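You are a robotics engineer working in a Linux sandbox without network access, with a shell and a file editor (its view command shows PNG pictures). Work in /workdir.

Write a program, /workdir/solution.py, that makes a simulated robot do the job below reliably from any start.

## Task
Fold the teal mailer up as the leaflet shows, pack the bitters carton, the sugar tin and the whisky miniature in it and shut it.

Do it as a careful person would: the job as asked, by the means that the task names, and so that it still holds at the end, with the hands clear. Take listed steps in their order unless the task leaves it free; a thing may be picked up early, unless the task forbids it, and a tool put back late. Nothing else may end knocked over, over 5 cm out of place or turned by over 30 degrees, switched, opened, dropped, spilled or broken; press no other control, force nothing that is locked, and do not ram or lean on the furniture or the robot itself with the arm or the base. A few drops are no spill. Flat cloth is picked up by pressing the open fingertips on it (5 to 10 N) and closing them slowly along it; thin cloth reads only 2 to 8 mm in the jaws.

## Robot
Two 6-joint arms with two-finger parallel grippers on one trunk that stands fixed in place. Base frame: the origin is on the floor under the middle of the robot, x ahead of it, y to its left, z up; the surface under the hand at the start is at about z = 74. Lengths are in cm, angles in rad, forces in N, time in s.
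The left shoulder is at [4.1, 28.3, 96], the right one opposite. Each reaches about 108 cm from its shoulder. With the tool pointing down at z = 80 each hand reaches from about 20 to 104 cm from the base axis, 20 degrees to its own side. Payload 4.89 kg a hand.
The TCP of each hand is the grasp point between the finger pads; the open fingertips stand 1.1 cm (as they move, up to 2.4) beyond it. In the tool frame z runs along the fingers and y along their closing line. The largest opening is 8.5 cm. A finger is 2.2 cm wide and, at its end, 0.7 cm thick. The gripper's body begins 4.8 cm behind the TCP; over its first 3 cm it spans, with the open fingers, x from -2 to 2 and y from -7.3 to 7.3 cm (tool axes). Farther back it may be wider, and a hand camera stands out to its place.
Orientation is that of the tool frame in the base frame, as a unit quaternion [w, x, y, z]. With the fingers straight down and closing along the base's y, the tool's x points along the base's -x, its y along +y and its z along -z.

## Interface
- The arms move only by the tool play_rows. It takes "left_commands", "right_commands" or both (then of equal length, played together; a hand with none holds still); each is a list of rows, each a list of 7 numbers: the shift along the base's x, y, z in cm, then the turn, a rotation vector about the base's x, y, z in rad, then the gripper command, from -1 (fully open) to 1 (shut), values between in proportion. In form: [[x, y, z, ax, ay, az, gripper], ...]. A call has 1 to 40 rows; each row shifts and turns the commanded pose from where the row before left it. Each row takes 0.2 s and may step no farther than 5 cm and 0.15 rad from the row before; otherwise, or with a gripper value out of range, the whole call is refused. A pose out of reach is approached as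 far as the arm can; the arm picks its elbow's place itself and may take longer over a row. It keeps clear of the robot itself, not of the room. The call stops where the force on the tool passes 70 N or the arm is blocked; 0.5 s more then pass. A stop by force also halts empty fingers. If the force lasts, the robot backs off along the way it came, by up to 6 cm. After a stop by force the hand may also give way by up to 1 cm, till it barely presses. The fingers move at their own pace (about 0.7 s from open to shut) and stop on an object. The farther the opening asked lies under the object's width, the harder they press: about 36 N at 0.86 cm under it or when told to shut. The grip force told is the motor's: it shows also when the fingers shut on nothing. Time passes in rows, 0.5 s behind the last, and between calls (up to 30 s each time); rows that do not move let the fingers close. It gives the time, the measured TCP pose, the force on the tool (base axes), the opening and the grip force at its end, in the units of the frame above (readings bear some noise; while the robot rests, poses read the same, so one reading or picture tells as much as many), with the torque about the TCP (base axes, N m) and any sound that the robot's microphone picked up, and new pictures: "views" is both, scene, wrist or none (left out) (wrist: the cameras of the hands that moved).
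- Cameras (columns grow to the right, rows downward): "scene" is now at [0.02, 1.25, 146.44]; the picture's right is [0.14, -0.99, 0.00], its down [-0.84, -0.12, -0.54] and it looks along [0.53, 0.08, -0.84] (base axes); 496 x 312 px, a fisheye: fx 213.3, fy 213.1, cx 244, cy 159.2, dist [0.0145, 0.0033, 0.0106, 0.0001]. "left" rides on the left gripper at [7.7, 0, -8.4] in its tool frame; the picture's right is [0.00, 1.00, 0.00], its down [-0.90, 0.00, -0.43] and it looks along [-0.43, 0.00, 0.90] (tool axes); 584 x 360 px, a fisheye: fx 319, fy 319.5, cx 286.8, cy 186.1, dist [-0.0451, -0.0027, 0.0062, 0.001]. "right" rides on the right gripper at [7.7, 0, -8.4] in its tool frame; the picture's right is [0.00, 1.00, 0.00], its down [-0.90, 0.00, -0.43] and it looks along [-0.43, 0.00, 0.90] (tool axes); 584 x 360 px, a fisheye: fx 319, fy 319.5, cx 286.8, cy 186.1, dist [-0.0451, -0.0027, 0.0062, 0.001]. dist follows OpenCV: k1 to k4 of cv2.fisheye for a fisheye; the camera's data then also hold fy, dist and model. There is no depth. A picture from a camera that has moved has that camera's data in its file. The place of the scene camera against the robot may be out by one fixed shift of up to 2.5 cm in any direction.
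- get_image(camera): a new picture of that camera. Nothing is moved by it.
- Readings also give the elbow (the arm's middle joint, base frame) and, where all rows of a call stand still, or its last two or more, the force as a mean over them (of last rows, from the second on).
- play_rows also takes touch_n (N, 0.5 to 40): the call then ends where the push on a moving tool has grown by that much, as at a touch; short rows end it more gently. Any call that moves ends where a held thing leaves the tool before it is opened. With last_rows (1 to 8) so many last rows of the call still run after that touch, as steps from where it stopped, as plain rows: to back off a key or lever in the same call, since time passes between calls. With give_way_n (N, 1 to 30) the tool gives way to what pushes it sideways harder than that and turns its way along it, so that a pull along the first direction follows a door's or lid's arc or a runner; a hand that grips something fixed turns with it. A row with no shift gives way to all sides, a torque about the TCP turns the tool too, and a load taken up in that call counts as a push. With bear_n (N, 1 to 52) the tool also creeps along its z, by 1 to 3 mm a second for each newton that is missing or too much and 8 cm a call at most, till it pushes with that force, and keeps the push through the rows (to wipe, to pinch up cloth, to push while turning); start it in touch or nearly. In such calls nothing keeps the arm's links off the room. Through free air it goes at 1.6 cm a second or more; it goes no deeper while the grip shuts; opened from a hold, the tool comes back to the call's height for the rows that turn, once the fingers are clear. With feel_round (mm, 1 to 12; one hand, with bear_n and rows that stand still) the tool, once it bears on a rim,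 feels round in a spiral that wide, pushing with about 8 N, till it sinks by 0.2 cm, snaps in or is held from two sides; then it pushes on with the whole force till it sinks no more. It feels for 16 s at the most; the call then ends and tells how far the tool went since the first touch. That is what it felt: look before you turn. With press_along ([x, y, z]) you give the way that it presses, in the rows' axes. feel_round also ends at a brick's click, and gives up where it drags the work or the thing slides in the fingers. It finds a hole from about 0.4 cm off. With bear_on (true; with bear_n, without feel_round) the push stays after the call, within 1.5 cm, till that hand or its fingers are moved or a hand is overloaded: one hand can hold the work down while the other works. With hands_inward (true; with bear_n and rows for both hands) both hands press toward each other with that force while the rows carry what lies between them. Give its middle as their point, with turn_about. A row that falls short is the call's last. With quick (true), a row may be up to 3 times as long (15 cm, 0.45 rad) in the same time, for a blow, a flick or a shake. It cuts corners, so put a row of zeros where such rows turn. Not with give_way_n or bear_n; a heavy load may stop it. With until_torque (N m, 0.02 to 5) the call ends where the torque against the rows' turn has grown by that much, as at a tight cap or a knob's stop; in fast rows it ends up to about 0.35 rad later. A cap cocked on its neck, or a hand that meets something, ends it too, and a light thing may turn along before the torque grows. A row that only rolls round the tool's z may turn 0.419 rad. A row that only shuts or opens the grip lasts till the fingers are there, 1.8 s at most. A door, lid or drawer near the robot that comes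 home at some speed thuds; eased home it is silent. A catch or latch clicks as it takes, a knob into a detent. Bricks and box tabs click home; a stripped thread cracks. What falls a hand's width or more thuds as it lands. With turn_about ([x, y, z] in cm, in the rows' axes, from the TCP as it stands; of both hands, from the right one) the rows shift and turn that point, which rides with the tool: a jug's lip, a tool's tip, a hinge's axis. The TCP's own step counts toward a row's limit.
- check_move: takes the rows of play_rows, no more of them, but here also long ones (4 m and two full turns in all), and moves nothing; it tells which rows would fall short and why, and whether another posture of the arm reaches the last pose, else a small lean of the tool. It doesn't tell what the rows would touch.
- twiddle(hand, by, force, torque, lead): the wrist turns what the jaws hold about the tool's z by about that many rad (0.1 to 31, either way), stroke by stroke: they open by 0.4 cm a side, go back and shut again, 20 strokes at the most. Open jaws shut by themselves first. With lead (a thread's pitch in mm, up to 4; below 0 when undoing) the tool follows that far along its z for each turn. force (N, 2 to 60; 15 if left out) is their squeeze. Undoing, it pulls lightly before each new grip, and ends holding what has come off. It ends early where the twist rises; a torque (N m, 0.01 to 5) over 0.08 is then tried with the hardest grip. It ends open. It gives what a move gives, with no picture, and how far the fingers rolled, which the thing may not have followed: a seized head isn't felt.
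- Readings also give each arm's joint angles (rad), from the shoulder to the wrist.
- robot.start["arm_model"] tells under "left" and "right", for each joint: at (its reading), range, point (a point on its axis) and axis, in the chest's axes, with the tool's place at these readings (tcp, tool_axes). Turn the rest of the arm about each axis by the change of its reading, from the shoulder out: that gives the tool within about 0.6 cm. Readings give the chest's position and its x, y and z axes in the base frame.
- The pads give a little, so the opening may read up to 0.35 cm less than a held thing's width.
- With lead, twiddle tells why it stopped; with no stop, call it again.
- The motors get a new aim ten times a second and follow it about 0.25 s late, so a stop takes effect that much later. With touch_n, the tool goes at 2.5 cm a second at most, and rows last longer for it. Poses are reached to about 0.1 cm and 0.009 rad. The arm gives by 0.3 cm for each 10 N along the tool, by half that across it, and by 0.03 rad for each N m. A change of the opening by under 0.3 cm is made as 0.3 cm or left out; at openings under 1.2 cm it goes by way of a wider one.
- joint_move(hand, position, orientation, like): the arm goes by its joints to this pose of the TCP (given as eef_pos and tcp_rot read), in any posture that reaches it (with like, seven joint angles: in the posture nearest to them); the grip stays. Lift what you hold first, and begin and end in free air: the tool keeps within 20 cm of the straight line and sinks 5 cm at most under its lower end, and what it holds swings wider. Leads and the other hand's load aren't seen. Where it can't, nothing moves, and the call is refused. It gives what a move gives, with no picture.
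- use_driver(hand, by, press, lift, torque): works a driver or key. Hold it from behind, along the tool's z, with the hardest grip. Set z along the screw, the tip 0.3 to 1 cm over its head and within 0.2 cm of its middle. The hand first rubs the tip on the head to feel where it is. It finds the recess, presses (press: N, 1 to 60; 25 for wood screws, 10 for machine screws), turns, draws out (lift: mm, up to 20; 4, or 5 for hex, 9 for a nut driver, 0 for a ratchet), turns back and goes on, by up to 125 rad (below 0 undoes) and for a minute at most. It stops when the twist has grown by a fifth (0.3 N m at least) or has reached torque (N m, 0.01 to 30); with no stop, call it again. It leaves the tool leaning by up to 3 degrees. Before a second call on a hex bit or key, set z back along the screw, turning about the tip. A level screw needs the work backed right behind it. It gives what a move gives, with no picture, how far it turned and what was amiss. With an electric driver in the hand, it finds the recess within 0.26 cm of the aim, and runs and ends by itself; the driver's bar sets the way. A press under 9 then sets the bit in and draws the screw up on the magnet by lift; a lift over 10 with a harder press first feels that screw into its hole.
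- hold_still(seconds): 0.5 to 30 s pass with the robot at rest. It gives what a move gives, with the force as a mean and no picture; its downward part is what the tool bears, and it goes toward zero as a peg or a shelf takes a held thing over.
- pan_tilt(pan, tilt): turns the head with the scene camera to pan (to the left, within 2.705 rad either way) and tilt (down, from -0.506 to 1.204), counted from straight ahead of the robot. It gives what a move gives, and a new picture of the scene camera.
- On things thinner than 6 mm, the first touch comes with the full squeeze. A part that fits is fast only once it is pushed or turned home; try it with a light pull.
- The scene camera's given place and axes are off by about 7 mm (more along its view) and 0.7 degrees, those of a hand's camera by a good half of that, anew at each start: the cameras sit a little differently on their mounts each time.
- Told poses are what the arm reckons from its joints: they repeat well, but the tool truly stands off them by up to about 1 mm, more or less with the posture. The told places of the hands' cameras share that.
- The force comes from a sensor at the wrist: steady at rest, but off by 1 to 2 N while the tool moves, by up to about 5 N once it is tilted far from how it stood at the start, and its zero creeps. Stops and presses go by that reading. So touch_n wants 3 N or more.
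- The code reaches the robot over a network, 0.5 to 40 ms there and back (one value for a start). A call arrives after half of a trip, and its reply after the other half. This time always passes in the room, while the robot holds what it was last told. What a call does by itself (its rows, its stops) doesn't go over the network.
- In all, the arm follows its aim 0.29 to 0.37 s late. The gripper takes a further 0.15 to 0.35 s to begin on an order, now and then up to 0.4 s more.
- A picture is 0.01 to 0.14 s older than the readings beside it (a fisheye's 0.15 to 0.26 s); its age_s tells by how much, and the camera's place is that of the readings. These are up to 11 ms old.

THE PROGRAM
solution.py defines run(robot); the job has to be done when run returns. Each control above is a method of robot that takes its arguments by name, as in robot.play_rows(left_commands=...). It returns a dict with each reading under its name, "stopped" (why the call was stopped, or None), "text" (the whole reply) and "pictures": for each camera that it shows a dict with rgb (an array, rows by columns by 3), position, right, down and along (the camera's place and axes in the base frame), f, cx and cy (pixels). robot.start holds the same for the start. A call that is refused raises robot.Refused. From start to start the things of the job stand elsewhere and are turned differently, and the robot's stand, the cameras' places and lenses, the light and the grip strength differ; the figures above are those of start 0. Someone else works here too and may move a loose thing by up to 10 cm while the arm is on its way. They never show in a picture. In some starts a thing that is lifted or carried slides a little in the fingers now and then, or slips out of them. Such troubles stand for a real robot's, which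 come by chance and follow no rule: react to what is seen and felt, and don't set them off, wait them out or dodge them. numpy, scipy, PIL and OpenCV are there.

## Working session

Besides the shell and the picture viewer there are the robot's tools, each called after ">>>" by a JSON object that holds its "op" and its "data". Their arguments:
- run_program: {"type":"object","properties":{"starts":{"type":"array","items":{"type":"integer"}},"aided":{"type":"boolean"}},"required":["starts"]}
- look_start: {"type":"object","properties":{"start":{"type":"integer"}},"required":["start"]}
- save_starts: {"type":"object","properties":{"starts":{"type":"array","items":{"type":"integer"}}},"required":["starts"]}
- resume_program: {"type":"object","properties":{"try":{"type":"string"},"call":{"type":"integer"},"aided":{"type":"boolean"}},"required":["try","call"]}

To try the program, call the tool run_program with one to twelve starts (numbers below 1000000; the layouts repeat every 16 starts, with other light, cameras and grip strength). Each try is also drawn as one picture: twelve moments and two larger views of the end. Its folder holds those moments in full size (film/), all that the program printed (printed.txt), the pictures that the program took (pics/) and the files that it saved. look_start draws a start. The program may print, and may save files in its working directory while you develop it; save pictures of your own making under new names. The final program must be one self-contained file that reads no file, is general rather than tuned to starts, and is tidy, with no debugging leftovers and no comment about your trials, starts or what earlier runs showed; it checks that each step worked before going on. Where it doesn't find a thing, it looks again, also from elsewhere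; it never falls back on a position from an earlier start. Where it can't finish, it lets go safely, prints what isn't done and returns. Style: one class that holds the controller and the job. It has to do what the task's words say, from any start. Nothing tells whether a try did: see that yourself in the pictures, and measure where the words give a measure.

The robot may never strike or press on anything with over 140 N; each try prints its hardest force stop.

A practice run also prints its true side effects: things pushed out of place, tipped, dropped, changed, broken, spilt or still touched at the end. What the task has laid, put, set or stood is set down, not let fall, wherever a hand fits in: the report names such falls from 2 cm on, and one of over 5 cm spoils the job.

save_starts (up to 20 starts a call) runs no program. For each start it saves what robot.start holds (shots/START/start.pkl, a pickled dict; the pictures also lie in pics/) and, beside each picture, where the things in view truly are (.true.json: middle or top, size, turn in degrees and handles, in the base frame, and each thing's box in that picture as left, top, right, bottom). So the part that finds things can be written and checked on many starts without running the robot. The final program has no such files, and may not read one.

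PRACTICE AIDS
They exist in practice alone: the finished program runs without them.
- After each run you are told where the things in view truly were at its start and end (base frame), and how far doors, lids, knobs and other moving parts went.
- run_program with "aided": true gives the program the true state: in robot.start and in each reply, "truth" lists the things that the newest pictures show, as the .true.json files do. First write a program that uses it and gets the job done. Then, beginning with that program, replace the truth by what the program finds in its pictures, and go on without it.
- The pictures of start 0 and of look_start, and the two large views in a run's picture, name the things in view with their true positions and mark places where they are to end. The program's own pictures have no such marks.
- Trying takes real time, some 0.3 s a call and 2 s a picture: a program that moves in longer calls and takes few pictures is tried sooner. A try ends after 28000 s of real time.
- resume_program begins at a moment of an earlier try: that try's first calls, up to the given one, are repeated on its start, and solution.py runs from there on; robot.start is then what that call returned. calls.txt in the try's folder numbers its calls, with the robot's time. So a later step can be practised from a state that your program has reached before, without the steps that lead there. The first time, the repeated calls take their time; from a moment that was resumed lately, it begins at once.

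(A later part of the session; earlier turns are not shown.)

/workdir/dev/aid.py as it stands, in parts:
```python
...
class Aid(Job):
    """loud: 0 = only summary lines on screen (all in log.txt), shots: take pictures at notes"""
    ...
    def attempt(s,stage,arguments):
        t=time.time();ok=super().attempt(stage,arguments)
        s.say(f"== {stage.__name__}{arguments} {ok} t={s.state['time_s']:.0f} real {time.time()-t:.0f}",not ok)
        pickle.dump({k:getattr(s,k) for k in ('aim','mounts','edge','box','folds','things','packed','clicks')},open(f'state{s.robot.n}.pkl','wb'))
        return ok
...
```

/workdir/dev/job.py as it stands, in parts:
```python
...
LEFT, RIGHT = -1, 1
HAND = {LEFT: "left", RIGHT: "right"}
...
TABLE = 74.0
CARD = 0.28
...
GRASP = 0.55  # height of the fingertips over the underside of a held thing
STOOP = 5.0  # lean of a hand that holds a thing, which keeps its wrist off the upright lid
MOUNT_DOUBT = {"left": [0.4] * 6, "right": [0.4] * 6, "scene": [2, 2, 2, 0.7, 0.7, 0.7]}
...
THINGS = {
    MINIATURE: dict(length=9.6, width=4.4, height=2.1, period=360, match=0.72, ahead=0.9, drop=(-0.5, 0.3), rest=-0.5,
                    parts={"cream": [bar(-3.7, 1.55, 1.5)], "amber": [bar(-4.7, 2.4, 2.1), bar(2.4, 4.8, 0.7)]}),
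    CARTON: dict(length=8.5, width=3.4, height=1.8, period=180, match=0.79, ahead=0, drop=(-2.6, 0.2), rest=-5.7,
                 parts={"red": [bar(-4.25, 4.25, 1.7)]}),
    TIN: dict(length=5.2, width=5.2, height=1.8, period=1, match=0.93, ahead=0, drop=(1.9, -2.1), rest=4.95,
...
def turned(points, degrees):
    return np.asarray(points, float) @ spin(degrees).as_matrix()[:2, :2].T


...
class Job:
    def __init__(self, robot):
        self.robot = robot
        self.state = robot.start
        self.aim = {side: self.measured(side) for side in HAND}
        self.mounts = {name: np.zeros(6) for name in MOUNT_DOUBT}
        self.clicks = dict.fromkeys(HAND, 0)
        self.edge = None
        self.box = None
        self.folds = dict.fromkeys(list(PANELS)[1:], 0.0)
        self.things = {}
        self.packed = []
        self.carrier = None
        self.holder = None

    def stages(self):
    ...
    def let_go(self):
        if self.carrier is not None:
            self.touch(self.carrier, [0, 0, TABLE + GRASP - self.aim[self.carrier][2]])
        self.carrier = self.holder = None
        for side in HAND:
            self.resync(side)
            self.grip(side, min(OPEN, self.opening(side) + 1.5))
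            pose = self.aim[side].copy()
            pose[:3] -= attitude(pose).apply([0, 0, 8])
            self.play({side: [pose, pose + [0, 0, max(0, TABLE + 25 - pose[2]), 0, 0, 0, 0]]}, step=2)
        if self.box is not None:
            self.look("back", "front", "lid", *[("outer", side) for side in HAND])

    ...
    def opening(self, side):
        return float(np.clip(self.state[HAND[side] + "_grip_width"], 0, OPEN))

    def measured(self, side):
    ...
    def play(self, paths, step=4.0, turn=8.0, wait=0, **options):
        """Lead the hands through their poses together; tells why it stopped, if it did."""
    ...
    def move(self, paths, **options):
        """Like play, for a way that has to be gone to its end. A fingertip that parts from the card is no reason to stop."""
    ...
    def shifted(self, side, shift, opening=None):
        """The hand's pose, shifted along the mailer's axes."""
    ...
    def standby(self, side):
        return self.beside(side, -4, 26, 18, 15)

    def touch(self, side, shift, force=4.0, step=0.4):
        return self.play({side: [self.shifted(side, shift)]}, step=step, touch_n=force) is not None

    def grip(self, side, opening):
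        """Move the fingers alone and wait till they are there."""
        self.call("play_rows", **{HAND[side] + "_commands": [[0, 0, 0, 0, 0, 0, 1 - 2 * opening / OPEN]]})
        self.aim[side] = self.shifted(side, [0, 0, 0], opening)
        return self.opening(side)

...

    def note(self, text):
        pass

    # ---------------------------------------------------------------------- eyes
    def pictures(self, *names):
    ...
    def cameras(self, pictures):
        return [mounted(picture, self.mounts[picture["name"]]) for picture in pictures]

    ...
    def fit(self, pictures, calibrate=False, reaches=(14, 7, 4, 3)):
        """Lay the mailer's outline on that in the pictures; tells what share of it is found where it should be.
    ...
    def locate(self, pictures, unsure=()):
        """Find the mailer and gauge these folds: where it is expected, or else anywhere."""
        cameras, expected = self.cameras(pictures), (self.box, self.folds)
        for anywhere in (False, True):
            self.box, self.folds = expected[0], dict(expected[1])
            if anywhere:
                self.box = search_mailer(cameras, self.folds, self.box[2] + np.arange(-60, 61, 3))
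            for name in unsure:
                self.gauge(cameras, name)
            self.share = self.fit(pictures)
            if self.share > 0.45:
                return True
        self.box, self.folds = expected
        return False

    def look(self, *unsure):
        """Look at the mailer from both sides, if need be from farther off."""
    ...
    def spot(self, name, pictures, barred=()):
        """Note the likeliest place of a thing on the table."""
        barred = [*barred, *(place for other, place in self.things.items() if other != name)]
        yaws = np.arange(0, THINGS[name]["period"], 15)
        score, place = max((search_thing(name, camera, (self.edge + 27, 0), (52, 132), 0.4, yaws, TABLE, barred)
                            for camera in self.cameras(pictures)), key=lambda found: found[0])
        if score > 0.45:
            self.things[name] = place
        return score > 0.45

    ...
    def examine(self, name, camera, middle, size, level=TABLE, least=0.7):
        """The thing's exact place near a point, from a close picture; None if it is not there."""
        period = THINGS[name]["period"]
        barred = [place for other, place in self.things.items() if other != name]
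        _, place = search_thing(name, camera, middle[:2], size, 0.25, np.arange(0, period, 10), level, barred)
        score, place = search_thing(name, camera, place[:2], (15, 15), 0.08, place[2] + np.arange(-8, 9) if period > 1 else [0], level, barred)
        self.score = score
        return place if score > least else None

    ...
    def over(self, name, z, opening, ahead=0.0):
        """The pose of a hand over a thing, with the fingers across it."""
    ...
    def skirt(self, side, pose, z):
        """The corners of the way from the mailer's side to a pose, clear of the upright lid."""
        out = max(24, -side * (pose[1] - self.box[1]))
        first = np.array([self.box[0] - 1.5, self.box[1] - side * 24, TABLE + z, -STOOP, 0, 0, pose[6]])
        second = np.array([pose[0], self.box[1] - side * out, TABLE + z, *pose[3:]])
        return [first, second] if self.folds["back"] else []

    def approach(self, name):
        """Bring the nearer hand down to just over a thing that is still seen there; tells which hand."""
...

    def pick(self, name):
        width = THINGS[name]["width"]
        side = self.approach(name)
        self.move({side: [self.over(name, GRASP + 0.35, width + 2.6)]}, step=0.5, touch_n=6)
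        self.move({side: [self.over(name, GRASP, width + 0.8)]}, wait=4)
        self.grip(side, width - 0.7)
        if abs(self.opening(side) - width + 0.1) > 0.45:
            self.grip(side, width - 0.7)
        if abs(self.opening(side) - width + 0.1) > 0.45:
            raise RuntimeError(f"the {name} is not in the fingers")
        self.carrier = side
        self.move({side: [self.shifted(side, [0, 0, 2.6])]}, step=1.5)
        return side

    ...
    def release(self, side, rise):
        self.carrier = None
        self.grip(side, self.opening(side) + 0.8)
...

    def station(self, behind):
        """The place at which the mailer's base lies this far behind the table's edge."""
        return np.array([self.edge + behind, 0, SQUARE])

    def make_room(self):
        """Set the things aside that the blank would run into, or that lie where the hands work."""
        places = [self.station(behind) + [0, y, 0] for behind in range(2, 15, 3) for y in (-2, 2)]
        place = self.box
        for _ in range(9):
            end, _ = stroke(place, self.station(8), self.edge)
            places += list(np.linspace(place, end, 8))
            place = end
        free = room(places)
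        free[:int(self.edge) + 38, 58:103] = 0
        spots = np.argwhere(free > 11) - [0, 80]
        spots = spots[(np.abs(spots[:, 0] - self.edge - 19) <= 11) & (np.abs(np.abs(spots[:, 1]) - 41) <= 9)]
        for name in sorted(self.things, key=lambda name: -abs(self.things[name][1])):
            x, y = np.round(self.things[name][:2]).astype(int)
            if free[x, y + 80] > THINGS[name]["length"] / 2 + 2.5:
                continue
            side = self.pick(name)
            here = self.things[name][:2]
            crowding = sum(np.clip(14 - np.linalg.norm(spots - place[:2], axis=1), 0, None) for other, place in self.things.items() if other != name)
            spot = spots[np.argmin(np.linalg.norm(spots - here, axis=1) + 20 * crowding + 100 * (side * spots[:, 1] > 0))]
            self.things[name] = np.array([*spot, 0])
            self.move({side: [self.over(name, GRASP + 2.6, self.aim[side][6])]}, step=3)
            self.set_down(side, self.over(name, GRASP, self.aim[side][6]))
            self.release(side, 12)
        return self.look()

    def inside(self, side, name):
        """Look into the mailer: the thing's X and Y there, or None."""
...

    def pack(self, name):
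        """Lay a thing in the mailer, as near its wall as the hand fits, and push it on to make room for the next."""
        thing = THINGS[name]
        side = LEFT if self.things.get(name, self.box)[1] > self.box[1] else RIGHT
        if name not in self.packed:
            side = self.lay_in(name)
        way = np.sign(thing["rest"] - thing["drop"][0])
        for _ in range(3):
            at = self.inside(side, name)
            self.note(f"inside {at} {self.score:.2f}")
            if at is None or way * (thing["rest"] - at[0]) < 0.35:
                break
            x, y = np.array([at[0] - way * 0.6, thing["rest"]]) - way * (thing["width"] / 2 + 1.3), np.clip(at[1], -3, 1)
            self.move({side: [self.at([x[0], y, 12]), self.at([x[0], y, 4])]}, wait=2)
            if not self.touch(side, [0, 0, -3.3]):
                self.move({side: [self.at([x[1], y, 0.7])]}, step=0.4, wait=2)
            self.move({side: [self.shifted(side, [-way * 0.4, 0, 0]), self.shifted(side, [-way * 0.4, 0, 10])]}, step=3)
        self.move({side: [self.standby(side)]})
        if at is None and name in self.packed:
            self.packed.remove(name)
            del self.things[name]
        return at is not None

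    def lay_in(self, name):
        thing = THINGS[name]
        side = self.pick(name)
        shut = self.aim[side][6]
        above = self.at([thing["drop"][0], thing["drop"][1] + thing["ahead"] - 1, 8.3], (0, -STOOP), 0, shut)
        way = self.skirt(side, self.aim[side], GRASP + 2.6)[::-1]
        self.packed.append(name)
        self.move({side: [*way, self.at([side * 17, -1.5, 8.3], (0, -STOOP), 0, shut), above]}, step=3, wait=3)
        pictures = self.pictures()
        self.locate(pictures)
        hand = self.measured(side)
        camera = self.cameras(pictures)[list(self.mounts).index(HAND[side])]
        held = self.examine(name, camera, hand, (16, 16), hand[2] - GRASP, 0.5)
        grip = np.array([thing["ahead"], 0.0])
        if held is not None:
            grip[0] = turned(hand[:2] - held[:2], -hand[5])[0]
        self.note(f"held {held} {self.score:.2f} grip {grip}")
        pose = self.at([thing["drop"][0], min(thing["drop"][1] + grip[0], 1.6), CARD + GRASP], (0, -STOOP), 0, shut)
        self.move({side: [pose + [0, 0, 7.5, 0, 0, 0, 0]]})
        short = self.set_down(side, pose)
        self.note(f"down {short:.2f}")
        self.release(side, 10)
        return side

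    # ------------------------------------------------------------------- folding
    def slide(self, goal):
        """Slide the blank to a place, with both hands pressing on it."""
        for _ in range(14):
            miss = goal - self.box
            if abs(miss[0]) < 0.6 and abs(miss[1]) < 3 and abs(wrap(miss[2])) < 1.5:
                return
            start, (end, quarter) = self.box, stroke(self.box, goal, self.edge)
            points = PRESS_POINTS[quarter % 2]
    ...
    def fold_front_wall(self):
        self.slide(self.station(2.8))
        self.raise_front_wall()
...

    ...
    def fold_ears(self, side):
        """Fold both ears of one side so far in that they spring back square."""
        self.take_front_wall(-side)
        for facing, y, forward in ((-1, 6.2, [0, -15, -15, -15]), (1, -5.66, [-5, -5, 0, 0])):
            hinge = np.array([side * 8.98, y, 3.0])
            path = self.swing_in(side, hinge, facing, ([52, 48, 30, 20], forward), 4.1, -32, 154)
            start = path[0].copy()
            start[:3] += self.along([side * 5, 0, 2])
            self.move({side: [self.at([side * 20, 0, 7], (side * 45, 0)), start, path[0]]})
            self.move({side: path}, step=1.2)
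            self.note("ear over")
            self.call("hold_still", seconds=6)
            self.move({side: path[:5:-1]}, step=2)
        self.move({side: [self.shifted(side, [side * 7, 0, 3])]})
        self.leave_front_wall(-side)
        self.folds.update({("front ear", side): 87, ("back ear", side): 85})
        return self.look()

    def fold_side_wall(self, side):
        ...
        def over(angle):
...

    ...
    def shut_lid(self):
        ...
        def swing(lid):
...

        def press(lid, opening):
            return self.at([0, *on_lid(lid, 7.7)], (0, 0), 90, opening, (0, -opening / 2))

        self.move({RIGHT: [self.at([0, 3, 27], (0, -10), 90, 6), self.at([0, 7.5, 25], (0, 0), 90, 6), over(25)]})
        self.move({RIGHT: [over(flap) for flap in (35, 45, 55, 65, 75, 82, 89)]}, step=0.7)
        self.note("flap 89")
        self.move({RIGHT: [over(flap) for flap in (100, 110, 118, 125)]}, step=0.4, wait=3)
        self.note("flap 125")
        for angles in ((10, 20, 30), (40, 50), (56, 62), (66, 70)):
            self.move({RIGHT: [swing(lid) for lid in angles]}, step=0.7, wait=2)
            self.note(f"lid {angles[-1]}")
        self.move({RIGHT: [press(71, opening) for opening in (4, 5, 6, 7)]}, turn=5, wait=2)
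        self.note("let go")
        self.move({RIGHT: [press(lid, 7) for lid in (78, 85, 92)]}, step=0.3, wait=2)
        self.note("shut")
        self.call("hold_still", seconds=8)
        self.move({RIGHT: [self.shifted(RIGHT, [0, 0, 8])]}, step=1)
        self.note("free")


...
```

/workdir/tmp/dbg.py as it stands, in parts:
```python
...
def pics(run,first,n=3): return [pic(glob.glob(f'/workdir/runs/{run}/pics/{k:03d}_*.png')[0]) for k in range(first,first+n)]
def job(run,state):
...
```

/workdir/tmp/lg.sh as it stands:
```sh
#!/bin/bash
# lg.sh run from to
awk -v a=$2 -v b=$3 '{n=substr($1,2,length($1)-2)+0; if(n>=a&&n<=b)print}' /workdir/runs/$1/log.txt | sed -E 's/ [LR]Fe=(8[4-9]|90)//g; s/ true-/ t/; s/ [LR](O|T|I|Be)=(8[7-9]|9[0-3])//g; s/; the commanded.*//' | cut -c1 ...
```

View /workdir/runs/048_start8/film.png

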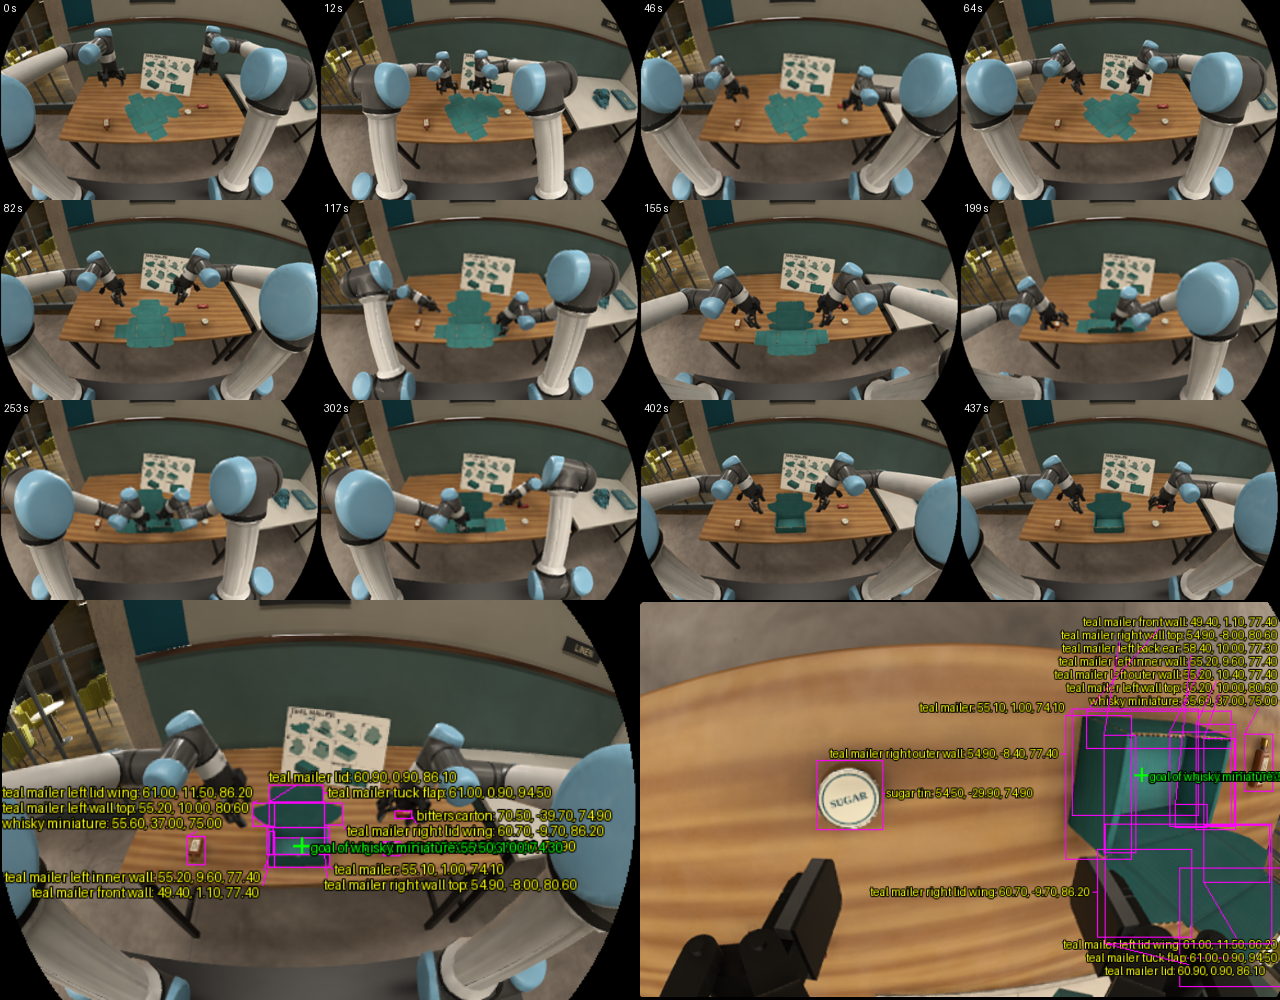

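```bash
cd /workdir; for s in 0 1 3 5 12; do echo "-- $s"; grep -E "inside|held \[|held None|down " runs/048_start$s/log.txt | sed -E 's/ [LR](O|T|I|Be|Fe)=[0-9]+//g; s/ true-/ t/; s/ F=90//; s/ (whi|bit|sug)@[^/]*\/-?[0-9]+//g' | cut -c1-150; done | head -70
```

```text
-- 0
[190] held [52.75 -1.79 0. ] 0.73 grip [-0.16 0. ]: r[ 2.19 -3.15 8.4 ]F[1. 1. 1.]w5.1
[192] down 0.08: r[ 1.97 -2.23 0.91]F[0. 1. 1.]w5.1 t[-0. -0.2 0.1] B=89
[196] inside [ 1.72 -2.11] 0.97: r[ 0.09 0.81 13.04]F[ 0. -0. 1.]w8.5 t[-0. -0.2 0.1] B=89
[202] inside [ 4.64 -2.15] 0.92: r[ 0.09 0.84 13.01]F[0. 0. 1.]w8.5 t[-0. -0.2 0.1] B=89
[215] held [54.64 2.88 0. ] 0.86 grip [0.26 0. ]: r[-2.42 -0.84 8.39]F[1. 1. 1.]w3.4
[217] down 0.03: r[-2.47 0.49 0.86]F[0. 0. 1.]w3.4 t[-0.1 -0.2 0.2] B=89
[221] inside [-2.57 0.45] 1.00: r[ 0.14 0.82 13.04]F[-0. 0. 1.]w8.5 t[-0.1 -0.2 0.2] B=89
[227] inside [-5.41 0.48] 0.97: r[-0.01 0.8 12.96]F[-0. 1. 1.]w8.5 t[ 0. -0.2 0.2] B=89
[242] held [54.95 0.69 0. ] 0.83 grip [0.92 0. ]: l[-0.67 0.09 8.46]F[ 0. 0. -1.]w4.4
[244] down 0.03: l[-0.47 1.13 0.86]F[-0. -0. -1.]w4.4 t[ 0. -0. -0.3] B=89
[248] inside [-0.42 0.17] 0.95: l[ 0.03 0.7 13.08]F[ 1. -1. -1.]w8.5 t[ 0. -0. -0.3] B=89
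-- 1
[177] held [62.59 -2.06 0. ] 0.78 grip [0.17 0. ]: r[ 1.71 -3.1 8.38]F[ 1. 0. -0.]w5.1
[179] down 0.07: r[ 1.92 -1.87 0.9 ]F[0. 0. 0.]w5.1 t[-0.1 0. 0.1] B=89
[183] inside [ 1.97 -1.78] 1.00: r[ 0.01 0.74 12.98]F[ 0. -0. -0.]w8.5 t[-0.1 0. 0.1] t1 B=89t1
[189] inside [ 4.89 -1.75] 0.95: r[-0.01 0.83 12.92]F[-0. -0. -0.]w8.5 t[-0.1 0. 0.1] t1 B=89t1
[202] held [64.95 2.16 1. ] 0.88 grip [-0.08 0. ]: r[-2.47 -0.97 8.31]F[ 1. 0. -1.]w3.4
[204] down -0.07: r[-2.54 0.07 0.76]F[-0. 0. -0.]w3.4 t[-0.2 -0. 0.1] B=89
[208] inside [-2.41 0.12] 0.98: r[ 0.07 0.72 12.97]F[-0. 0. -0.]w8.5 t[-0.2 -0. 0.1] B=89
[214] inside [-5.33 0.08] 0.96: r[ 0.08 0.73 12.95]F[-0. 0. -0.]w8.5 t[-0.2 -0. 0.1] B=89
[220] inside [-5.33 0.09] 0.96: r[ 0.03 0.76 12.92]F[-0. -0. -0.]w8.5 t[-0.2 -0. 0.1] B=89
[244] held [65.13 0.33 1. ] 0.85 grip [0.92 0. ]: l[-0.37 0.33 8.41]F[-2. 1. -0.]w4.4
[246] down 0.04: l[-0.44 1.23 0.87]F[-2. 1. -0.]w4.4 t[-0. -0.1 -0.2] B=89
[250] inside [-0.49 0.26] 0.98: l[ 0.01 0.77 13.11]F[-1. 1. 0.]w8.5 t[-0. -0.1 -0.2] B=89
-- 3
[209] held [52.4 -1.61 0. ] 0.73 grip [-0.16 0. ]: r[ 2.04 -3.13 8.35]F[ 0. 1. -1.]w5.1
[211] down 0.06: r[ 1.93 -2.24 0.89]F[-0. 1. -0.]w5.1 t[-0.1 0. -0.5] B=89
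[215] inside [ 1.81 -2.1 ] 0.98: r[ 0.1 0.78 13.05]F[-0. 0. -0.]w8.5 t[-0.1 0. -0.5] B=89
[221] inside [ 4.65 -2.13] 0.98: r[ 0.04 0.79 13.01]F[-0. -0. -0.]w8.5 t[-0.1 0. -0.5] B=89
[234] held [54.46 2.95 1. ] 0.80 grip [-0. 0.]: r[-2.47 -0.87 8.35]F[ 0. 1. -0.]w3.4
[236] down 0.01: r[-2.47 0.14 0.84]F[-1. 1. -0.]w3.4 t[-0. -0. -0.2] B=89
[240] inside [-2.5 0.42] 0.96: r[ 0.15 0.75 13.1 ]F[-1. 0. -0.]w8.5 t[-0. -0. -0.2] B=89
[246] inside [-5.58 0.44] 0.93: r[ 0.13 0.78 13. ]F[-1. 0. -0.]w8.5 t[ 0.1 -0. -0.2] B=89
[259] held [ 54.71 0.88 180. ] 0.86 grip [0.84 0. ]: l[-0.65 0.23 8.41]F[ 1. 1. -1.]w4.4
[261] down 0.01: l[-0.51 1.19 0.84]F[1. 1. 0.]w4.4 t[ 0.1 0.1 -0.6] B=89
[265] inside [-0.42 0.33] 0.89: l[-0.02 0.82 13.05]F[1. 1. 1.]w8.5 t[ 0.1 0.1 -0.6] B=89
-- 5
[200] held [52.5 -1.87 0. ] 0.77 grip [-0.08 0. ]: r[ 2.14 -3.07 8.37]F[-1. 0. -1.]w5.2
[202] down 0.02: r[ 2.01 -2.09 0.85]F[-1. 0. 1.]w5.2 t[-0. -0.1 0.2] B=89
[206] inside [ 1.93 -2.07] 1.00: r[ 0.09 0.86 13.01]F[-1. -1. -0.]w8.5 t[-0. -0.1 0.2] B=89
[212] inside [ 4.76 -1.99] 0.99: r[ 0.06 0.89 12.97]F[-1. 0. -0.]w8.5 t[-0. -0.1 0.2] B=89
[225] held [54.7 2.75 0. ] 0.86 grip [0.09 0. ]: r[-2.43 -0.74 8.34]F[-1. 0. -1.]w3.4
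[227] down 0.00: r[-2.5 0.39 0.83]F[-1. -0. -0.]w3.4 t[-0. -0.1 0.2] B=89
[231] inside [-2.42 0.4 ] 0.93: r[ 0.07 0.84 13.02]F[-1. 0. -0.]w8.5 t[-0. -0.1 0.2] B=89
[237] inside [-5.42 0.39] 0.91: r[ 0.06 0.81 12.97]F[-1. -0. 0.]w8.5 t[ 0.1 -0.1 0.2] B=89
[250] held [ 54.9 0.66 179. ] 0.86 grip [0.76 0. ]: l[-0.57 0.02 8.41]F[ 0. -0. -1.]w4.4
[252] down 0.03: l[-0.51 1.04 0.86]F[-0. -0. -1.]w4.4 t[-0. 0. 0.] B=89
[256] inside [-0.42 0.24] 0.94: l[ 0.03 0.73 13.05]F[ 0. -0. 0.]w8.5 t[-0. 0. 0.] B=89
-- 12
[218] held [51.62 -1.95 0. ] 0.78 grip [-0.17 0. ]: r[ 1.99 -3.37 8.39]F[-0. 0. 0.]w5.2
[220] down 0.02: r[ 1.97 -2.3 0.85]F[-1. 0. 0.]w5.2 t[-0.1 -0.1 0. ] B=89
[224] inside [ 1.83 -2.25] 0.98: r[ 0.11 0.71 13. ]F[-0. -1. 0.]w8.5 t[-0.1 -0.1 0. ] B=89
[230] inside [ 4.67 -2.33] 0.91: r[ 0.09 0.81 13.01]F[-1. -0. 0.]w8.5 t[-0.1 -0.1 0. ] B=89
[243] held [53.94 2.6 0. ] 0.89 grip [0.09 0. ]: r[-2.46 -0.93 8.35]F[-1. 0. 0.]w3.4
[245] down 0.04: r[-2.53 0.3 0.87]F[-1. 0. 0.]w3.4 t[-0.2 -0.2 0.3] B=89
[249] inside [-2.58 0.32] 0.99: r[ 0.05 0.73 13.02]F[-1. -0. 0.]w8.5 t[-0.2 -0.2 0.3] B=89
[255] inside [-5.58 0.3 ] 0.96: r[ 0.05 0.75 12.95]F[-1. 1. 0.]w8.5 t[-0.1 -0.2 0.3] B=89
[268] held [ 54.3 0.74 179. ] 0.84 grip [0.84 0. ]: l[-0.67 0.2 8.4 ]F[-0. -0. -1.]w4.4
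[270] down -0.00: l[-0.58 1.23 0.83]F[-0. -0. -1.]w4.4 t[-0.1 -0.1 0.4] B=89
[274] inside [-0.58 0.25] 0.93: l[-0.1 0.85 13.05]F[-1. -1. -1.]w8.5 t[-0.1 -0.1 0.4] B=89
```

```bash
cd /workdir; tmp/lg.sh 048_start5 240 320 | sed -E 's/ (whi|bit|sug)@[^/]*\/-?[0-9]+//g; s/ [LR](T|I)=[0-9]+//g'; grep -h "==" runs/048_start5/log.txt
```

```text
[240] hover whisky miniature [ 78.3 34.34 211. ] 1.00: l[-35.57 24.29 10.01]F[-0. -1. 0.]w7.0 t[ 0.1 -0.1 0.2] F=90 B=89
[242] low [ 78.3 34.34 211. ] 0.94: l[-34.69 23.4 3.21]F[-0. -1. 0.]w7.0 t[ 0.1 -0.1 0.2] F=90 B=89
[250] seen True 0.62 [ 55.64 0.09 -90. ] | t[-0. 0. 0.] F=90 B=89
[250] held [ 54.9 0.66 179. ] 0.86 grip [0.76 0. ]: l[-0.57 0.02 8.41]F[ 0. -0. -1.]w4.4
[252] down 0.03: l[-0.51 1.04 0.86]F[-0. -0. -1.]w4.4 t[-0. 0. 0.] F=90 B=89
[256] inside [-0.42 0.24] 0.94: l[ 0.03 0.73 13.05]F[ 0. -0. 0.]w8.5 t[-0. 0. 0.] F=90 B=89
[257] == pack('whisky miniature',) True t=510 real 57
[259] pinched: r[ 3.09 -5.65 3.19]F[-0. -1. 3.]w0.3 t[ 0.1 -0.1 0. ] F=90 B=89
[262] wing over: l[-5.09 3.05 11.37]F[-1. -2. -0.]w0.0 r[ 3.08 -5.57 3.16]F[ 0. -0. 6.]w0.3 t[ 0.2 -0.1 -1. ] F=90 B=89 LW=150
[272] seen True 0.70 [ 55.61 0.06 -90.38] LW:87 | t[0.1 0. 0.4] F=90 B=89 LW=87
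[272] == fold_wing(-1,) True t=542 real 84
[274] pinched: l[-3. -5.79 3.25]F[ 1. -1. -0.]w0.3 t[-0.1 0. 0.4] F=90 B=89 LW=87
[277] wing over: l[-3.03 -5.71 3.24]F[0. 0. 5.]w0.3 r[ 5.14 3.12 11.3 ]F[ 0. -0. 1.]w0.0 t[-0. 0.1 0.4] F=90 B=89 LW=87 RW=151
[287] seen True 0.69 [ 55.5 0.18 -90.2 ] LW:87 | t[0. 0. 0.2] F=90 B=89 LW=87 RW=88
[287] == fold_wing(1,) True t=575 real 83
[293] flap pinched: l[-9.76 0. 6.45]F[-0. -3. 24.]w8.5 t[0.1 0. 0.2] F=90 B=89 LW=87 RW=88
[294] flap over: l[-9.78 -0. 6.43]F[-0. -2. 24.]w8.5 t[0.1 0. 0.2] F=90 B=88 T=73 LW=87 RW=88
[297] flap free: l[-9.78 0.01 6.42]F[-1. -2. 24.]w8.5 t[0.1 0. 0.2] F=90 B=89 T=39 LW=87 RW=88
[299] flap 89: l[-9.79 -0. 6.41]F[-1. -2. 23.]w8.5 t[0.1 0. 0.2] F=90 B=91 Lid=7 T=71 LW=87 RW=87
[300] flap 125: l[-9.8 0.01 6.4 ]F[-0. -2. 24.]w8.5 r[ 0.01 4.08 15.46]F[-1. -1. 5.]w4.0 t[0.1 0. 0.2] F=90 B=91 Lid=7 T=126 LW=87 RW=87
[301] lid 30: l[-9.81 0.01 6.39]F[-1. -2. 24.]w8.5 r[-0. 0.02 13.62]F[0. 1. 5.]w3.7 t[0.1 0. 0.2] F=90 B=91 Lid=27 T=117 LW=87 RW=87
[302] lid 50: l[-9.81 0.01 6.39]F[-1. -2. 23.]w8.5 r[-0.02 -2.04 11.39]F[-0. -2. 5.]w3.6 t[0.1 0. 0.2] F=90 B=91 Lid=47 T=113 LW=88 RW=88
[303] lid 62: l[-9.82 0.01 6.38]F[-1. -2. 23.]w8.5 r[-0.03 -2.83 9.8 ]F[-0. -3. 5.]w3.4 t[0.1 0. 0.2] F=90 B=91 Lid=59 T=112 LW=88 RW=88
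[304] lid 70: l[-9.75 0.02 6.38]F[-1. -2. 24.]w8.5 r[-0.02 -3.13 8.71]F[ 0. -3. 5.]w3.4 t[0.1 0. 0.2] F=90 Lid=68 T=110 LW=89 RW=89
[305] let go: l[-9.79 0.05 6.34]F[-1. -2. 24.]w8.5 r[ 0.02 -4.99 9.4 ]F[-1. 3. 2.]w7.1 t[0.1 0. 0.2] F=89 Lid=68 T=104 LW=89 RW=89
[306] shut: l[-9.79 0.05 6.33]F[-0. -2. 24.]w8.5 r[ 0.03 -5.55 6.7 ]F[-1. -0. 3.]w7.0 t[0.1 0. 0.2] F=89 Lid=89 T=90 LW=89 RW=89
[308] free: l[-9.81 0.06 6.31]F[-1. -2. 24.]w8.5 r[ 0.06 -5.51 14.56]F[-1. -0. 1.]w7.0 t[ 0.1 -0.1 0.2] F=89 B=91 Lid=89 T=90 LW=89 RW=89
[314] seen True 0.74 [ 55.5 0.18 -90.08] LW:87 | t[ 0.1 -0.1 0.1] F=89 B=91 Lid=89 T=90 LW=89 RW=89
[314] == close() True t=636 real 145
[314] END whi@[-0.4 0.3 1.3] bit@[-6.1 0.5 1.2] sug@[ 4.9 -2. 1.2]
[16] == survey() True t=12 real 40
[32] == make_room() True t=39 real 54
[72] == fold_back_wall() True t=131 real 212
[92] == fold_front_wall() True t=179 real 86
[112] == fold_ears(-1,) True t=229 real 130
[131] == fold_ears(1,) True t=278 real 139
[161] == fold_side_wall(1,) True t=342 real 194
[188] == fold_side_wall(-1,) True t=398 real 156
[213] == pack('sugar tin',) True t=441 real 70
[238] == pack('bitters carton',) True t=480 real 79
[257] == pack('whisky miniature',) True t=510 real 57
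[272] == fold_wing(-1,) True t=542 real 84
[287] == fold_wing(1,) True t=575 real 83
[314] == close() True t=636 real 145
```

```bash
cd /workdir; cp dev/job.py dev/job_v3.py; python - <<'E'
import re
s=open('dev/job.py').read()
def rep(a,b,n=1):
    global s
    assert s.count(a)==n,(s.count(a),a)
    s=s.replace(a,b)
rep('''        self.carrier = None
        self.holder = None
''','''        self.carrier = None  # the hand that holds a loose thing, and that thing
        self.holder = None  # the hand that holds the mailer
''')
rep('''        if self.carrier is not None:
            self.touch(self.carrier, [0, 0, TABLE + GRASP - self.aim[self.carrier][2]])
        self.carrier = self.holder = None
''','''        if self.carrier is not None:
            side, name = self.carrier
            self.things[name][:2] = self.aim[side][:2]
            if self.holds(side, name):
                self.touch(side, [0, 0, TABLE + GRASP - self.aim[side][2]])
        self.carrier = self.holder = None
''')
a=s.index('    def pick(self, name):');b=s.index('    def station(self')
s=s[:a]+'''    def holds(self, side, name):
        return abs(self.opening(side) - THINGS[name]["width"] + 0.05) < 0.4

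    def pick(self, name):
        width = THINGS[name]["width"]
        side = self.approach(name)
        self.move({side: [self.over(name, GRASP + 0.35, width + 2.6)]}, step=0.5, touch_n=6)
        self.move({side: [self.over(name, GRASP, width + 0.8)]}, wait=4)
        self.grip(side, width - 0.7)
        if not self.holds(side, name):
            self.grip(side, width - 0.7)
        self.carrier = side, name
        self.carry([self.shifted(side, [0, 0, LIFT])], step=1.5)
        return side

    def carry(self, path, step=3.0, wait=0):
        side, name = self.carrier
        if self.holds(side, name):
            self.move({side: path}, step=step, wait=wait)
        if not self.holds(side, name):
            raise RuntimeError(f"the {name} is not in the fingers")

    def set_down(self, pose):
        """Lower the held thing till it lies, and leave it."""
        side, _ = self.carrier
        self.play({side: [pose - [0, 0, 0.1, 0, 0, 0, 0]]}, step=0.5, touch_n=5)
        self.note("down")
        self.carrier = None
        self.grip(side, self.opening(side) + 0.8)
        self.move({side: [self.shifted(side, [0, 0, 0.2]), self.shifted(side, [0, 0, 11])]}, step=3)

'''+s[b:]
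rep('''            self.move({side: [self.over(name, GRASP + 2.6, self.aim[side][6])]}, step=3)
            self.set_down(side, self.over(name, GRASP, self.aim[side][6]))
            self.release(side, 12)
''','''            self.carry([self.over(name, GRASP + LIFT, self.aim[side][6])])
            self.set_down(self.over(name, GRASP, self.aim[side][6]))
''')
rep('''STOOP = 5.0''','''LIFT = 2.6  # how high things are carried over the table
STOOP = 5.0''')
a=s.index('    def pack(self, name):');b=s.index('    # ------------------------------------------------------------------- folding')
s=s[:a]+'''    def pack(self, name):
        """Lay a thing in the mailer, as near its wall as the hand fits, and push it on to make room for the next."""
        thing = THINGS[name]
        side, at = RIGHT, None
        if name in self.taken:
            self.move({hand: [self.standby(hand)] for hand in HAND})
            at = self.inside(side, name)
            if at is None:
                self.move({side: [self.standby(side)]})
                self.things.pop(name, None)
        if at is None:
            side = self.lay_in(name)
            at = self.inside(side, name)
        way = np.sign(thing["rest"] - thing["drop"][0])
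        for _ in range(2):
            self.note(f"inside {at} {self.score:.2f}")
            if at is None or way * (thing["rest"] - at[0]) < 0.45:
                break
            x, y = np.array([at[0] - way * 0.6, thing["rest"]]) - way * (thing["width"] / 2 + 1.3), np.clip(at[1], -3, 1)
            self.move({side: [self.at([x[0], y, 12]), self.at([x[0], y, 4])]}, wait=2)
            if not self.touch(side, [0, 0, -3.3]):
                self.move({side: [self.at([x[1], y, 0.7])]}, step=0.4, wait=2)
            self.move({side: [self.shifted(side, [-way * 0.4, 0, 0]), self.shifted(side, [-way * 0.4, 0, 10])]}, step=3)
            at = self.inside(side, name)
        self.move({side: [self.standby(side)]})
        return at is not None

    def lay_in(self, name):
        """Carry a thing to the mailer's side, see how it sits in the fingers, and lift it over the wall."""
        thing = THINGS[name]
        side = self.pick(name)
        self.carry(self.skirt(side, self.aim[side], GRASP + LIFT)[::-1], wait=3)
        pictures = self.pictures()
        self.locate(pictures)
        hand = self.measured(side)
        camera = self.cameras(pictures)[list(self.mounts).index(HAND[side])]
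        held = self.examine(name, camera, hand, (16, 16), hand[2] - GRASP, 0.5)
        ahead = thing["ahead"] if held is None else turned(hand[:2] - held[:2], -hand[5])[0]
        self.note(f"held {held} {self.score:.2f} grip {ahead:.2f}")
        x, y = thing["drop"][0], min(thing["drop"][1] + ahead, 1.6)
        *way, low, end = [self.at(point, (0, -STOOP), 0, self.aim[side][6]) for point in
                          ([side * 18, -1.5, 8.3], [x, y - 0.5, 8.3], [x, y, 8.2], [x, y, 5.8], [x, y, 3.4], [x, y, CARD + GRASP])]
        self.taken.add(name)
        self.carry([*way, low], wait=1)
        self.set_down(end)
        return side

'''+s[b:]
rep('''        self.packed = []
''','''        self.taken = set()  # the things that have been lifted toward the mailer's inside
''')
rep('''        self.folds.update({("front ear", side): 87, ("back ear", side): 85})
        return self.look()
''','''        ears = {("front ear", side): 87, ("back ear", side): 85}
        self.folds.update(ears)
        return self.look(*ears) and all(self.folds[ear] > 60 for ear in ears)
''')
open('dev/job.py','w').write(s)
s=open('dev/aid.py').read()
s=s.replace("'things','packed','clicks'","'things','taken','clicks'")
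open('dev/aid.py','w').write(s)
E
cat tmp/dbg.py; ls runs/048_start8 | head -30; grep -n "fold_ears\|seen" runs/048_start5/log.txt | cut -c1-170; ls runs/048_start5/pics | tr '\n' ' ' | cut -c1-1500
```

```text
import sys,json,pickle,glob; sys.path.insert(0,'/workdir/dev')
from job import *
from PIL import Image
np.set_printoptions(precision=2,suppress=True,linewidth=200)
def pic(path):
    d=json.load(open(path[:-4]+'.json')); d={k:(np.array(v) if isinstance(v,list) else v) for k,v in d.items()}
    d['rgb']=np.array(Image.open(path).convert('RGB')); d['name']=path[:-4].split('_')[-1]; return d
def pics(run,first,n=3): return [pic(glob.glob(f'/workdir/runs/{run}/pics/{k:03d}_*.png')[0]) for k in range(first,first+n)]
def job(run,state):
    j=Job.__new__(Job); j.__dict__.update(pickle.load(open(f'/workdir/runs/{run}/state{state}.pkl','rb'))); return j
def overlay(j,ps,out):
    ims=[]
    for c in j.cameras(ps):
        im=cv2.resize(c['rgb'],None,fx=1.5,fy=1.5); pl=placings(j.box,j.folds)
        for p in project(c,placed(pl,OWNER,SPOTS)): cv2.circle(im,tuple(np.round(p*1.5).astype(int)),1,(255,255,0),-1)
        o,s,seen,nrm,due=edges(c,pl,3)
        for p in seen: cv2.circle(im,tuple(np.round(p*1.5).astype(int)),2,(255,0,0),-1)
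        print(c['name'],len(seen),due)
        ims.append(cv2.copyMakeBorder(im,0,540-im.shape[0],0,876-im.shape[1],0))
    Image.fromarray(np.vstack([np.hstack(ims[:2]),np.hstack([ims[2],ims[2]*0])])[:900]).save(out)
calls.txt
film
film.png
log.txt
pics
printed.txt
solution.py
state103.pkl
state123.pkl
state142.pkl
state16.pkl
state172.pkl
state199.pkl
state217.pkl
state220.pkl
state44.pkl
state83.pkl
5:[32] seen True 0.97 [ 58.03 0.19 -103.2 ] | true-[-0. 0. 0.2]
7:[41] seen True 0.96 [ 56.37 -0.02 -92.67] | true-[ 0. 0. -0.3]
9:[50] seen True 0.96 [ 56.08 -0.02 -90.96] | true-[ 0. 0. -0.]
21:[72] seen True 0.89 [ 55.74 -0.14 -91.35] LBe:-12 RBe:-17 | true-[0.1 0. 0.3] LBe=-11 RBe=-15
23:[81] seen True 0.89 [ 50.74 -0.05 -90.03] B:84 LBe:-12 RBe:-16 | true-[0.1 0. 0. ] LBe=-11 RBe=-15
27:[92] seen True 0.89 [ 50.91 0.01 -90.36] F:85 B:84 LFe:-8 LBe:-11 RFe:-7 RBe:-16 | true-[0.1 0.1 0.4] LFe=-7 RFe=-7 LBe=-11 RBe=-15
32:[112] seen True 0.92 [ 55.62 -0.06 -90.18] F:85 B:78 LFe:87 LBe:85 RFe:-8 RBe:-16 | true-[-0. 0.1 0.2] F=85 B=77 LFe=90 RFe=-7 LBe=85 RBe=-15
33:[112] == fold_ears(-1,) True t=229 real 130
37:[131] seen True 0.91 [ 55.57 -0.03 -90.29] F:85 B:77 LFe:87 LBe:85 RFe:87 RBe:86 | true-[0. 0. 0.3] F=85 B=77 LFe=90 RFe=88 LBe=84 RBe=85
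38:[131] == fold_ears(1,) True t=278 real 139
51:[161] seen True 0.78 [ 55.5 0.02 -90.16] LFe:87 LBe:85 | true-[0. 0.1 0.2] F=90 B=88 RO=90 RT=92 RI=88 LFe=90 RFe=90 LBe=84 RBe=90
63:[188] seen True 0.69 [ 55.48 0.04 -90.18] | true-[0. 0.1 0.2] F=90 B=89 LO=90 LT=93 LI=86 RO=90 RT=92 RI=88 LFe=90 RFe=90 LBe=90 RBe=90
67:[200] seen True 0.63 [ 55.5 0.18 -90.16] | true-[-0. -0.1 0.2] F=90 B=89 LO=90 LT=93 LI=86 RO=90 RT=92 RI=88 RFe=90 RBe=90 sug@[ 2.2 -3.2 8.9]/40
75:[225] seen True 0.61 [ 55.53 0.23 -90.23] | true-[-0. -0.1 0.2] F=90 B=89 LO=90 LT=93 LI=86 RO=90 RT=92 RI=88 RBe=90 bit@[-2.4 -0.8 8.8]/0 sug@[ 5. -2.1 1.2]/44
83:[250] seen True 0.62 [ 55.64 0.09 -90. ] | true-[-0. 0. 0.] F=90 B=89 LO=90 LT=93 LI=86 RO=90 RT=92 RI=88 LFe=90 RFe=90 whi@[-0.6 -0.9 9. ]/0 bit@[-5.6 0.3 1.2]/1 sug@
90:[272] seen True 0.70 [ 55.61 0.06 -90.38] LW:87 | true-[0.1 0. 0.4] F=90 B=89 LO=90 LT=93 LI=86 RO=90 RT=91 RI=88 LFe=90 RFe=90 LW=87 whi@[-0.5 0.2 1.3]/0 bit@[-6.1 0.
94:[287] seen True 0.69 [ 55.5 0.18 -90.2 ] LW:87 | true-[0. 0. 0.2] F=90 B=89 LO=90 LT=93 LI=87 RO=90 RT=91 RI=88 LFe=90 RFe=90 LW=87 RW=88 whi@[-0.5 0.2 1.3]/0 bit@[-6.
108:[314] seen True 0.74 [ 55.5 0.18 -90.08] LW:87 | true-[ 0.1 -0.1 0.1] F=89 B=91 Lid=89 T=90 LO=90 LT=93 LI=87 RO=90 RT=91 RI=88 LFe=90 RFe=90 LW=89 RW=89 whi@[-0.4 0.
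000_left.json 000_left.png 000_right.json 000_right.png 000_scene.json 000_scene.png 002_left.json 002_left.png 003_right.json 003_right.png 004_scene.json 004_scene.png 006_left.json 006_left.png 007_right.json 007_right.png 008_scene.json 008_scene.png 010_left.json 010_left.png 011_right.json 011_right.png 012_scene.json 012_scene.png 014_left.json 014_left.png 015_right.json 015_right.png 016_scene.json 016_scene.png 019_right.json 019_right.png 021_right.json 021_right.png 034_left.json 034_left.png 035_right.json 035_right.png 036_scene.json 036_scene.png 045_left.json 045_left.png 046_right.json 046_right.png 047_scene.json 047_scene.png 056_left.json 056_left.png 057_right.json 057_right.png 058_scene.json 058_scene.png 086_left.json 086_left.png 087_right.json 087_right.png 088_scene.json 088_scene.png 096_left.json 096_left.png 097_right.json 097_right.png 098_scene.json 098_scene.png 110_left.json 110_left.png 111_right.json 111_right.png 112_scene.json 112_scene.png 133_left.json 133_left.png 134_right.json 134_right.png 135_scene.json 135_scene.png 155_left.json 155_left.png 156_right.json 156_right.png 157_scene.json 157_scene.png 188_left.json 188_left.png 189_right.json 189_right.png 190_scene.json 190_scene.png 217_left.json 217_left.png 218_right.json 218_right.png 219_scene.json 219_scene.png 221_right.json 221_right.png 223_right.json 223_right.png 229_left.json 229_left.png 230_right.json 230_right.png 231_scene.json 231_scene.png 237_right.json 237_right
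```

```bash
cd /workdir; cat > tmp/t1.py <<'E'
from dbg import *
import re,os
for run in ['048_start0','048_start1','048_start3','048_start5','048_start8','048_start12']:
    log=open(f'/workdir/runs/{run}/log.txt').read()
    n={m[1]:int(m[0]) for m in re.findall(r'\[(\d+)\] == (\S+) ',log)}
    seen=[int(x) for x in re.findall(r'\[(\d+)\] seen',log)]
    sc=sorted(int(os.path.basename(p)[:3]) for p in glob.glob(f'/workdir/runs/{run}/pics/*_scene.png'))[5:]
    pn=dict(zip(seen,sc))
    out=[]
    for st,side in (('fold_front_wall()',-1),('fold_ears(-1,)',-1),('fold_ears(-1,)',1),('fold_ears(1,)',1)):
        j=job(run,n[st]); ps=pics(run,pn[n[st]]-2)
        ears={("front ear",side):87,("back ear",side):85}; j.folds.update(ears)
        ok=j.locate(ps,['back',*ears]); out.append(f"{ok} {j.share:.2f} "+' '.join(f'{j.folds[e]:.0f}' for e in ears))
    print(run,' | '.join(out))
E
cd tmp; python t1.py
```

```text
048_start0 True 0.83 0 0 | True 0.92 87 86 | True 0.87 0 0 | True 0.91 87 84
048_start1 True 0.80 0 0 | True 0.89 87 86 | True 0.84 0 0 | True 0.89 87 87
048_start3 True 0.82 0 0 | True 0.89 87 89 | True 0.86 0 0 | True 0.91 87 83
048_start5 True 0.83 0 0 | True 0.92 87 86 | True 0.86 0 0 | True 0.91 87 88
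048_start8 True 0.86 0 0 | True 0.90 87 86 | True 0.84 0 0 | True 0.88 87 88
048_start12 True 0.83 0 0 | True 0.91 87 86 | True 0.84 0 0 | True 0.89 87 86
```

```bash
cd /workdir; python - <<'E'
s=open('dev/job.py').read()
a=s.index("        for angles in ((10, 20, 30)");b=s.index("        self.move({RIGHT: [press(71")
s=s[:a]+'''        self.move({RIGHT: [swing(lid) for lid in (10, 20, 30, 40, 50, 56, 62, 66, 70)]}, step=0.6, wait=3)
        self.note("lid 70")
'''+s[b:]
open('dev/job.py','w').write(s)
E
cat > dev/build.py <<'E'
"""dev/job.py -> clean solution.py"""
import re,sys,py_compile
s=open('/workdir/dev/job.py').read()
s=s.replace('''    def note(self, text):
        pass

''','')
s=re.sub(r'\n *self\.note\(.*\)(?=\n)','',s)
s=s.replace("        self.score = score\n","")
s=s.replace('''            self.share = self.fit(pictures)
            if self.share > 0.45:''','''            if self.fit(pictures) > 0.45:''')
s=s.replace('self.share','share')
assert 'note' not in s.replace('Note the','') and 'self.score' not in s
out=sys.argv[1] if len(sys.argv)>1 else '/workdir/solution.py'
open(out,'w').write(s); compile(s,out,'exec'); print(len(s.splitlines()),'lines, longest',max(map(len,s.splitlines())))
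E
python dev/build.py; grep -n "share" solution.py | head -20
cat > dev/stub.py <<'E'
import sys; sys.path.insert(0,'/workdir/dev')
from aid import *
def run(robot):
    j=Aid(robot); j.loud=False; j.tries=3; j.run(0,14)
E
cp dev/stub.py solution.py
```

```text
1119 lines, longest 149
70:# Where two hands press to slide the blank (across it, along it), and by what share of its way they slip on it there.
216:    share = np.clip((window - outside[:, None]) / (inside - outside + 1e-6)[:, None], 0, 1).mean(1)
217:    seen = expected + (steps[best] + 6.5 * (share - 0.5))[:, None] * normal
271:    shares = {"red": np.clip((red + blue - 0.25) / 0.3, 0, 1) * (red > 0.1) * seen,
281:            score = score * cv2.filter2D(shares[colour], -1, kernel, borderType=cv2.BORDER_CONSTANT).clip(0)
545:        """Lay the mailer's outline on that in the pictures; tells what share of it is found where it should be.
635:        share = self.fit(pictures, calibrate=True)
637:        if share < 0.7 or self.edge is None:
810:            def presser(side, share, z):
811:                place = start + (share + SLIP[quarter % 2] * (share - 0.5)) * (end - start)
816:            self.move({side: [presser(side, share, self.aim[side][2]) for share in np.linspace(0, 1, 7)[1:]] for side in HAND},
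```

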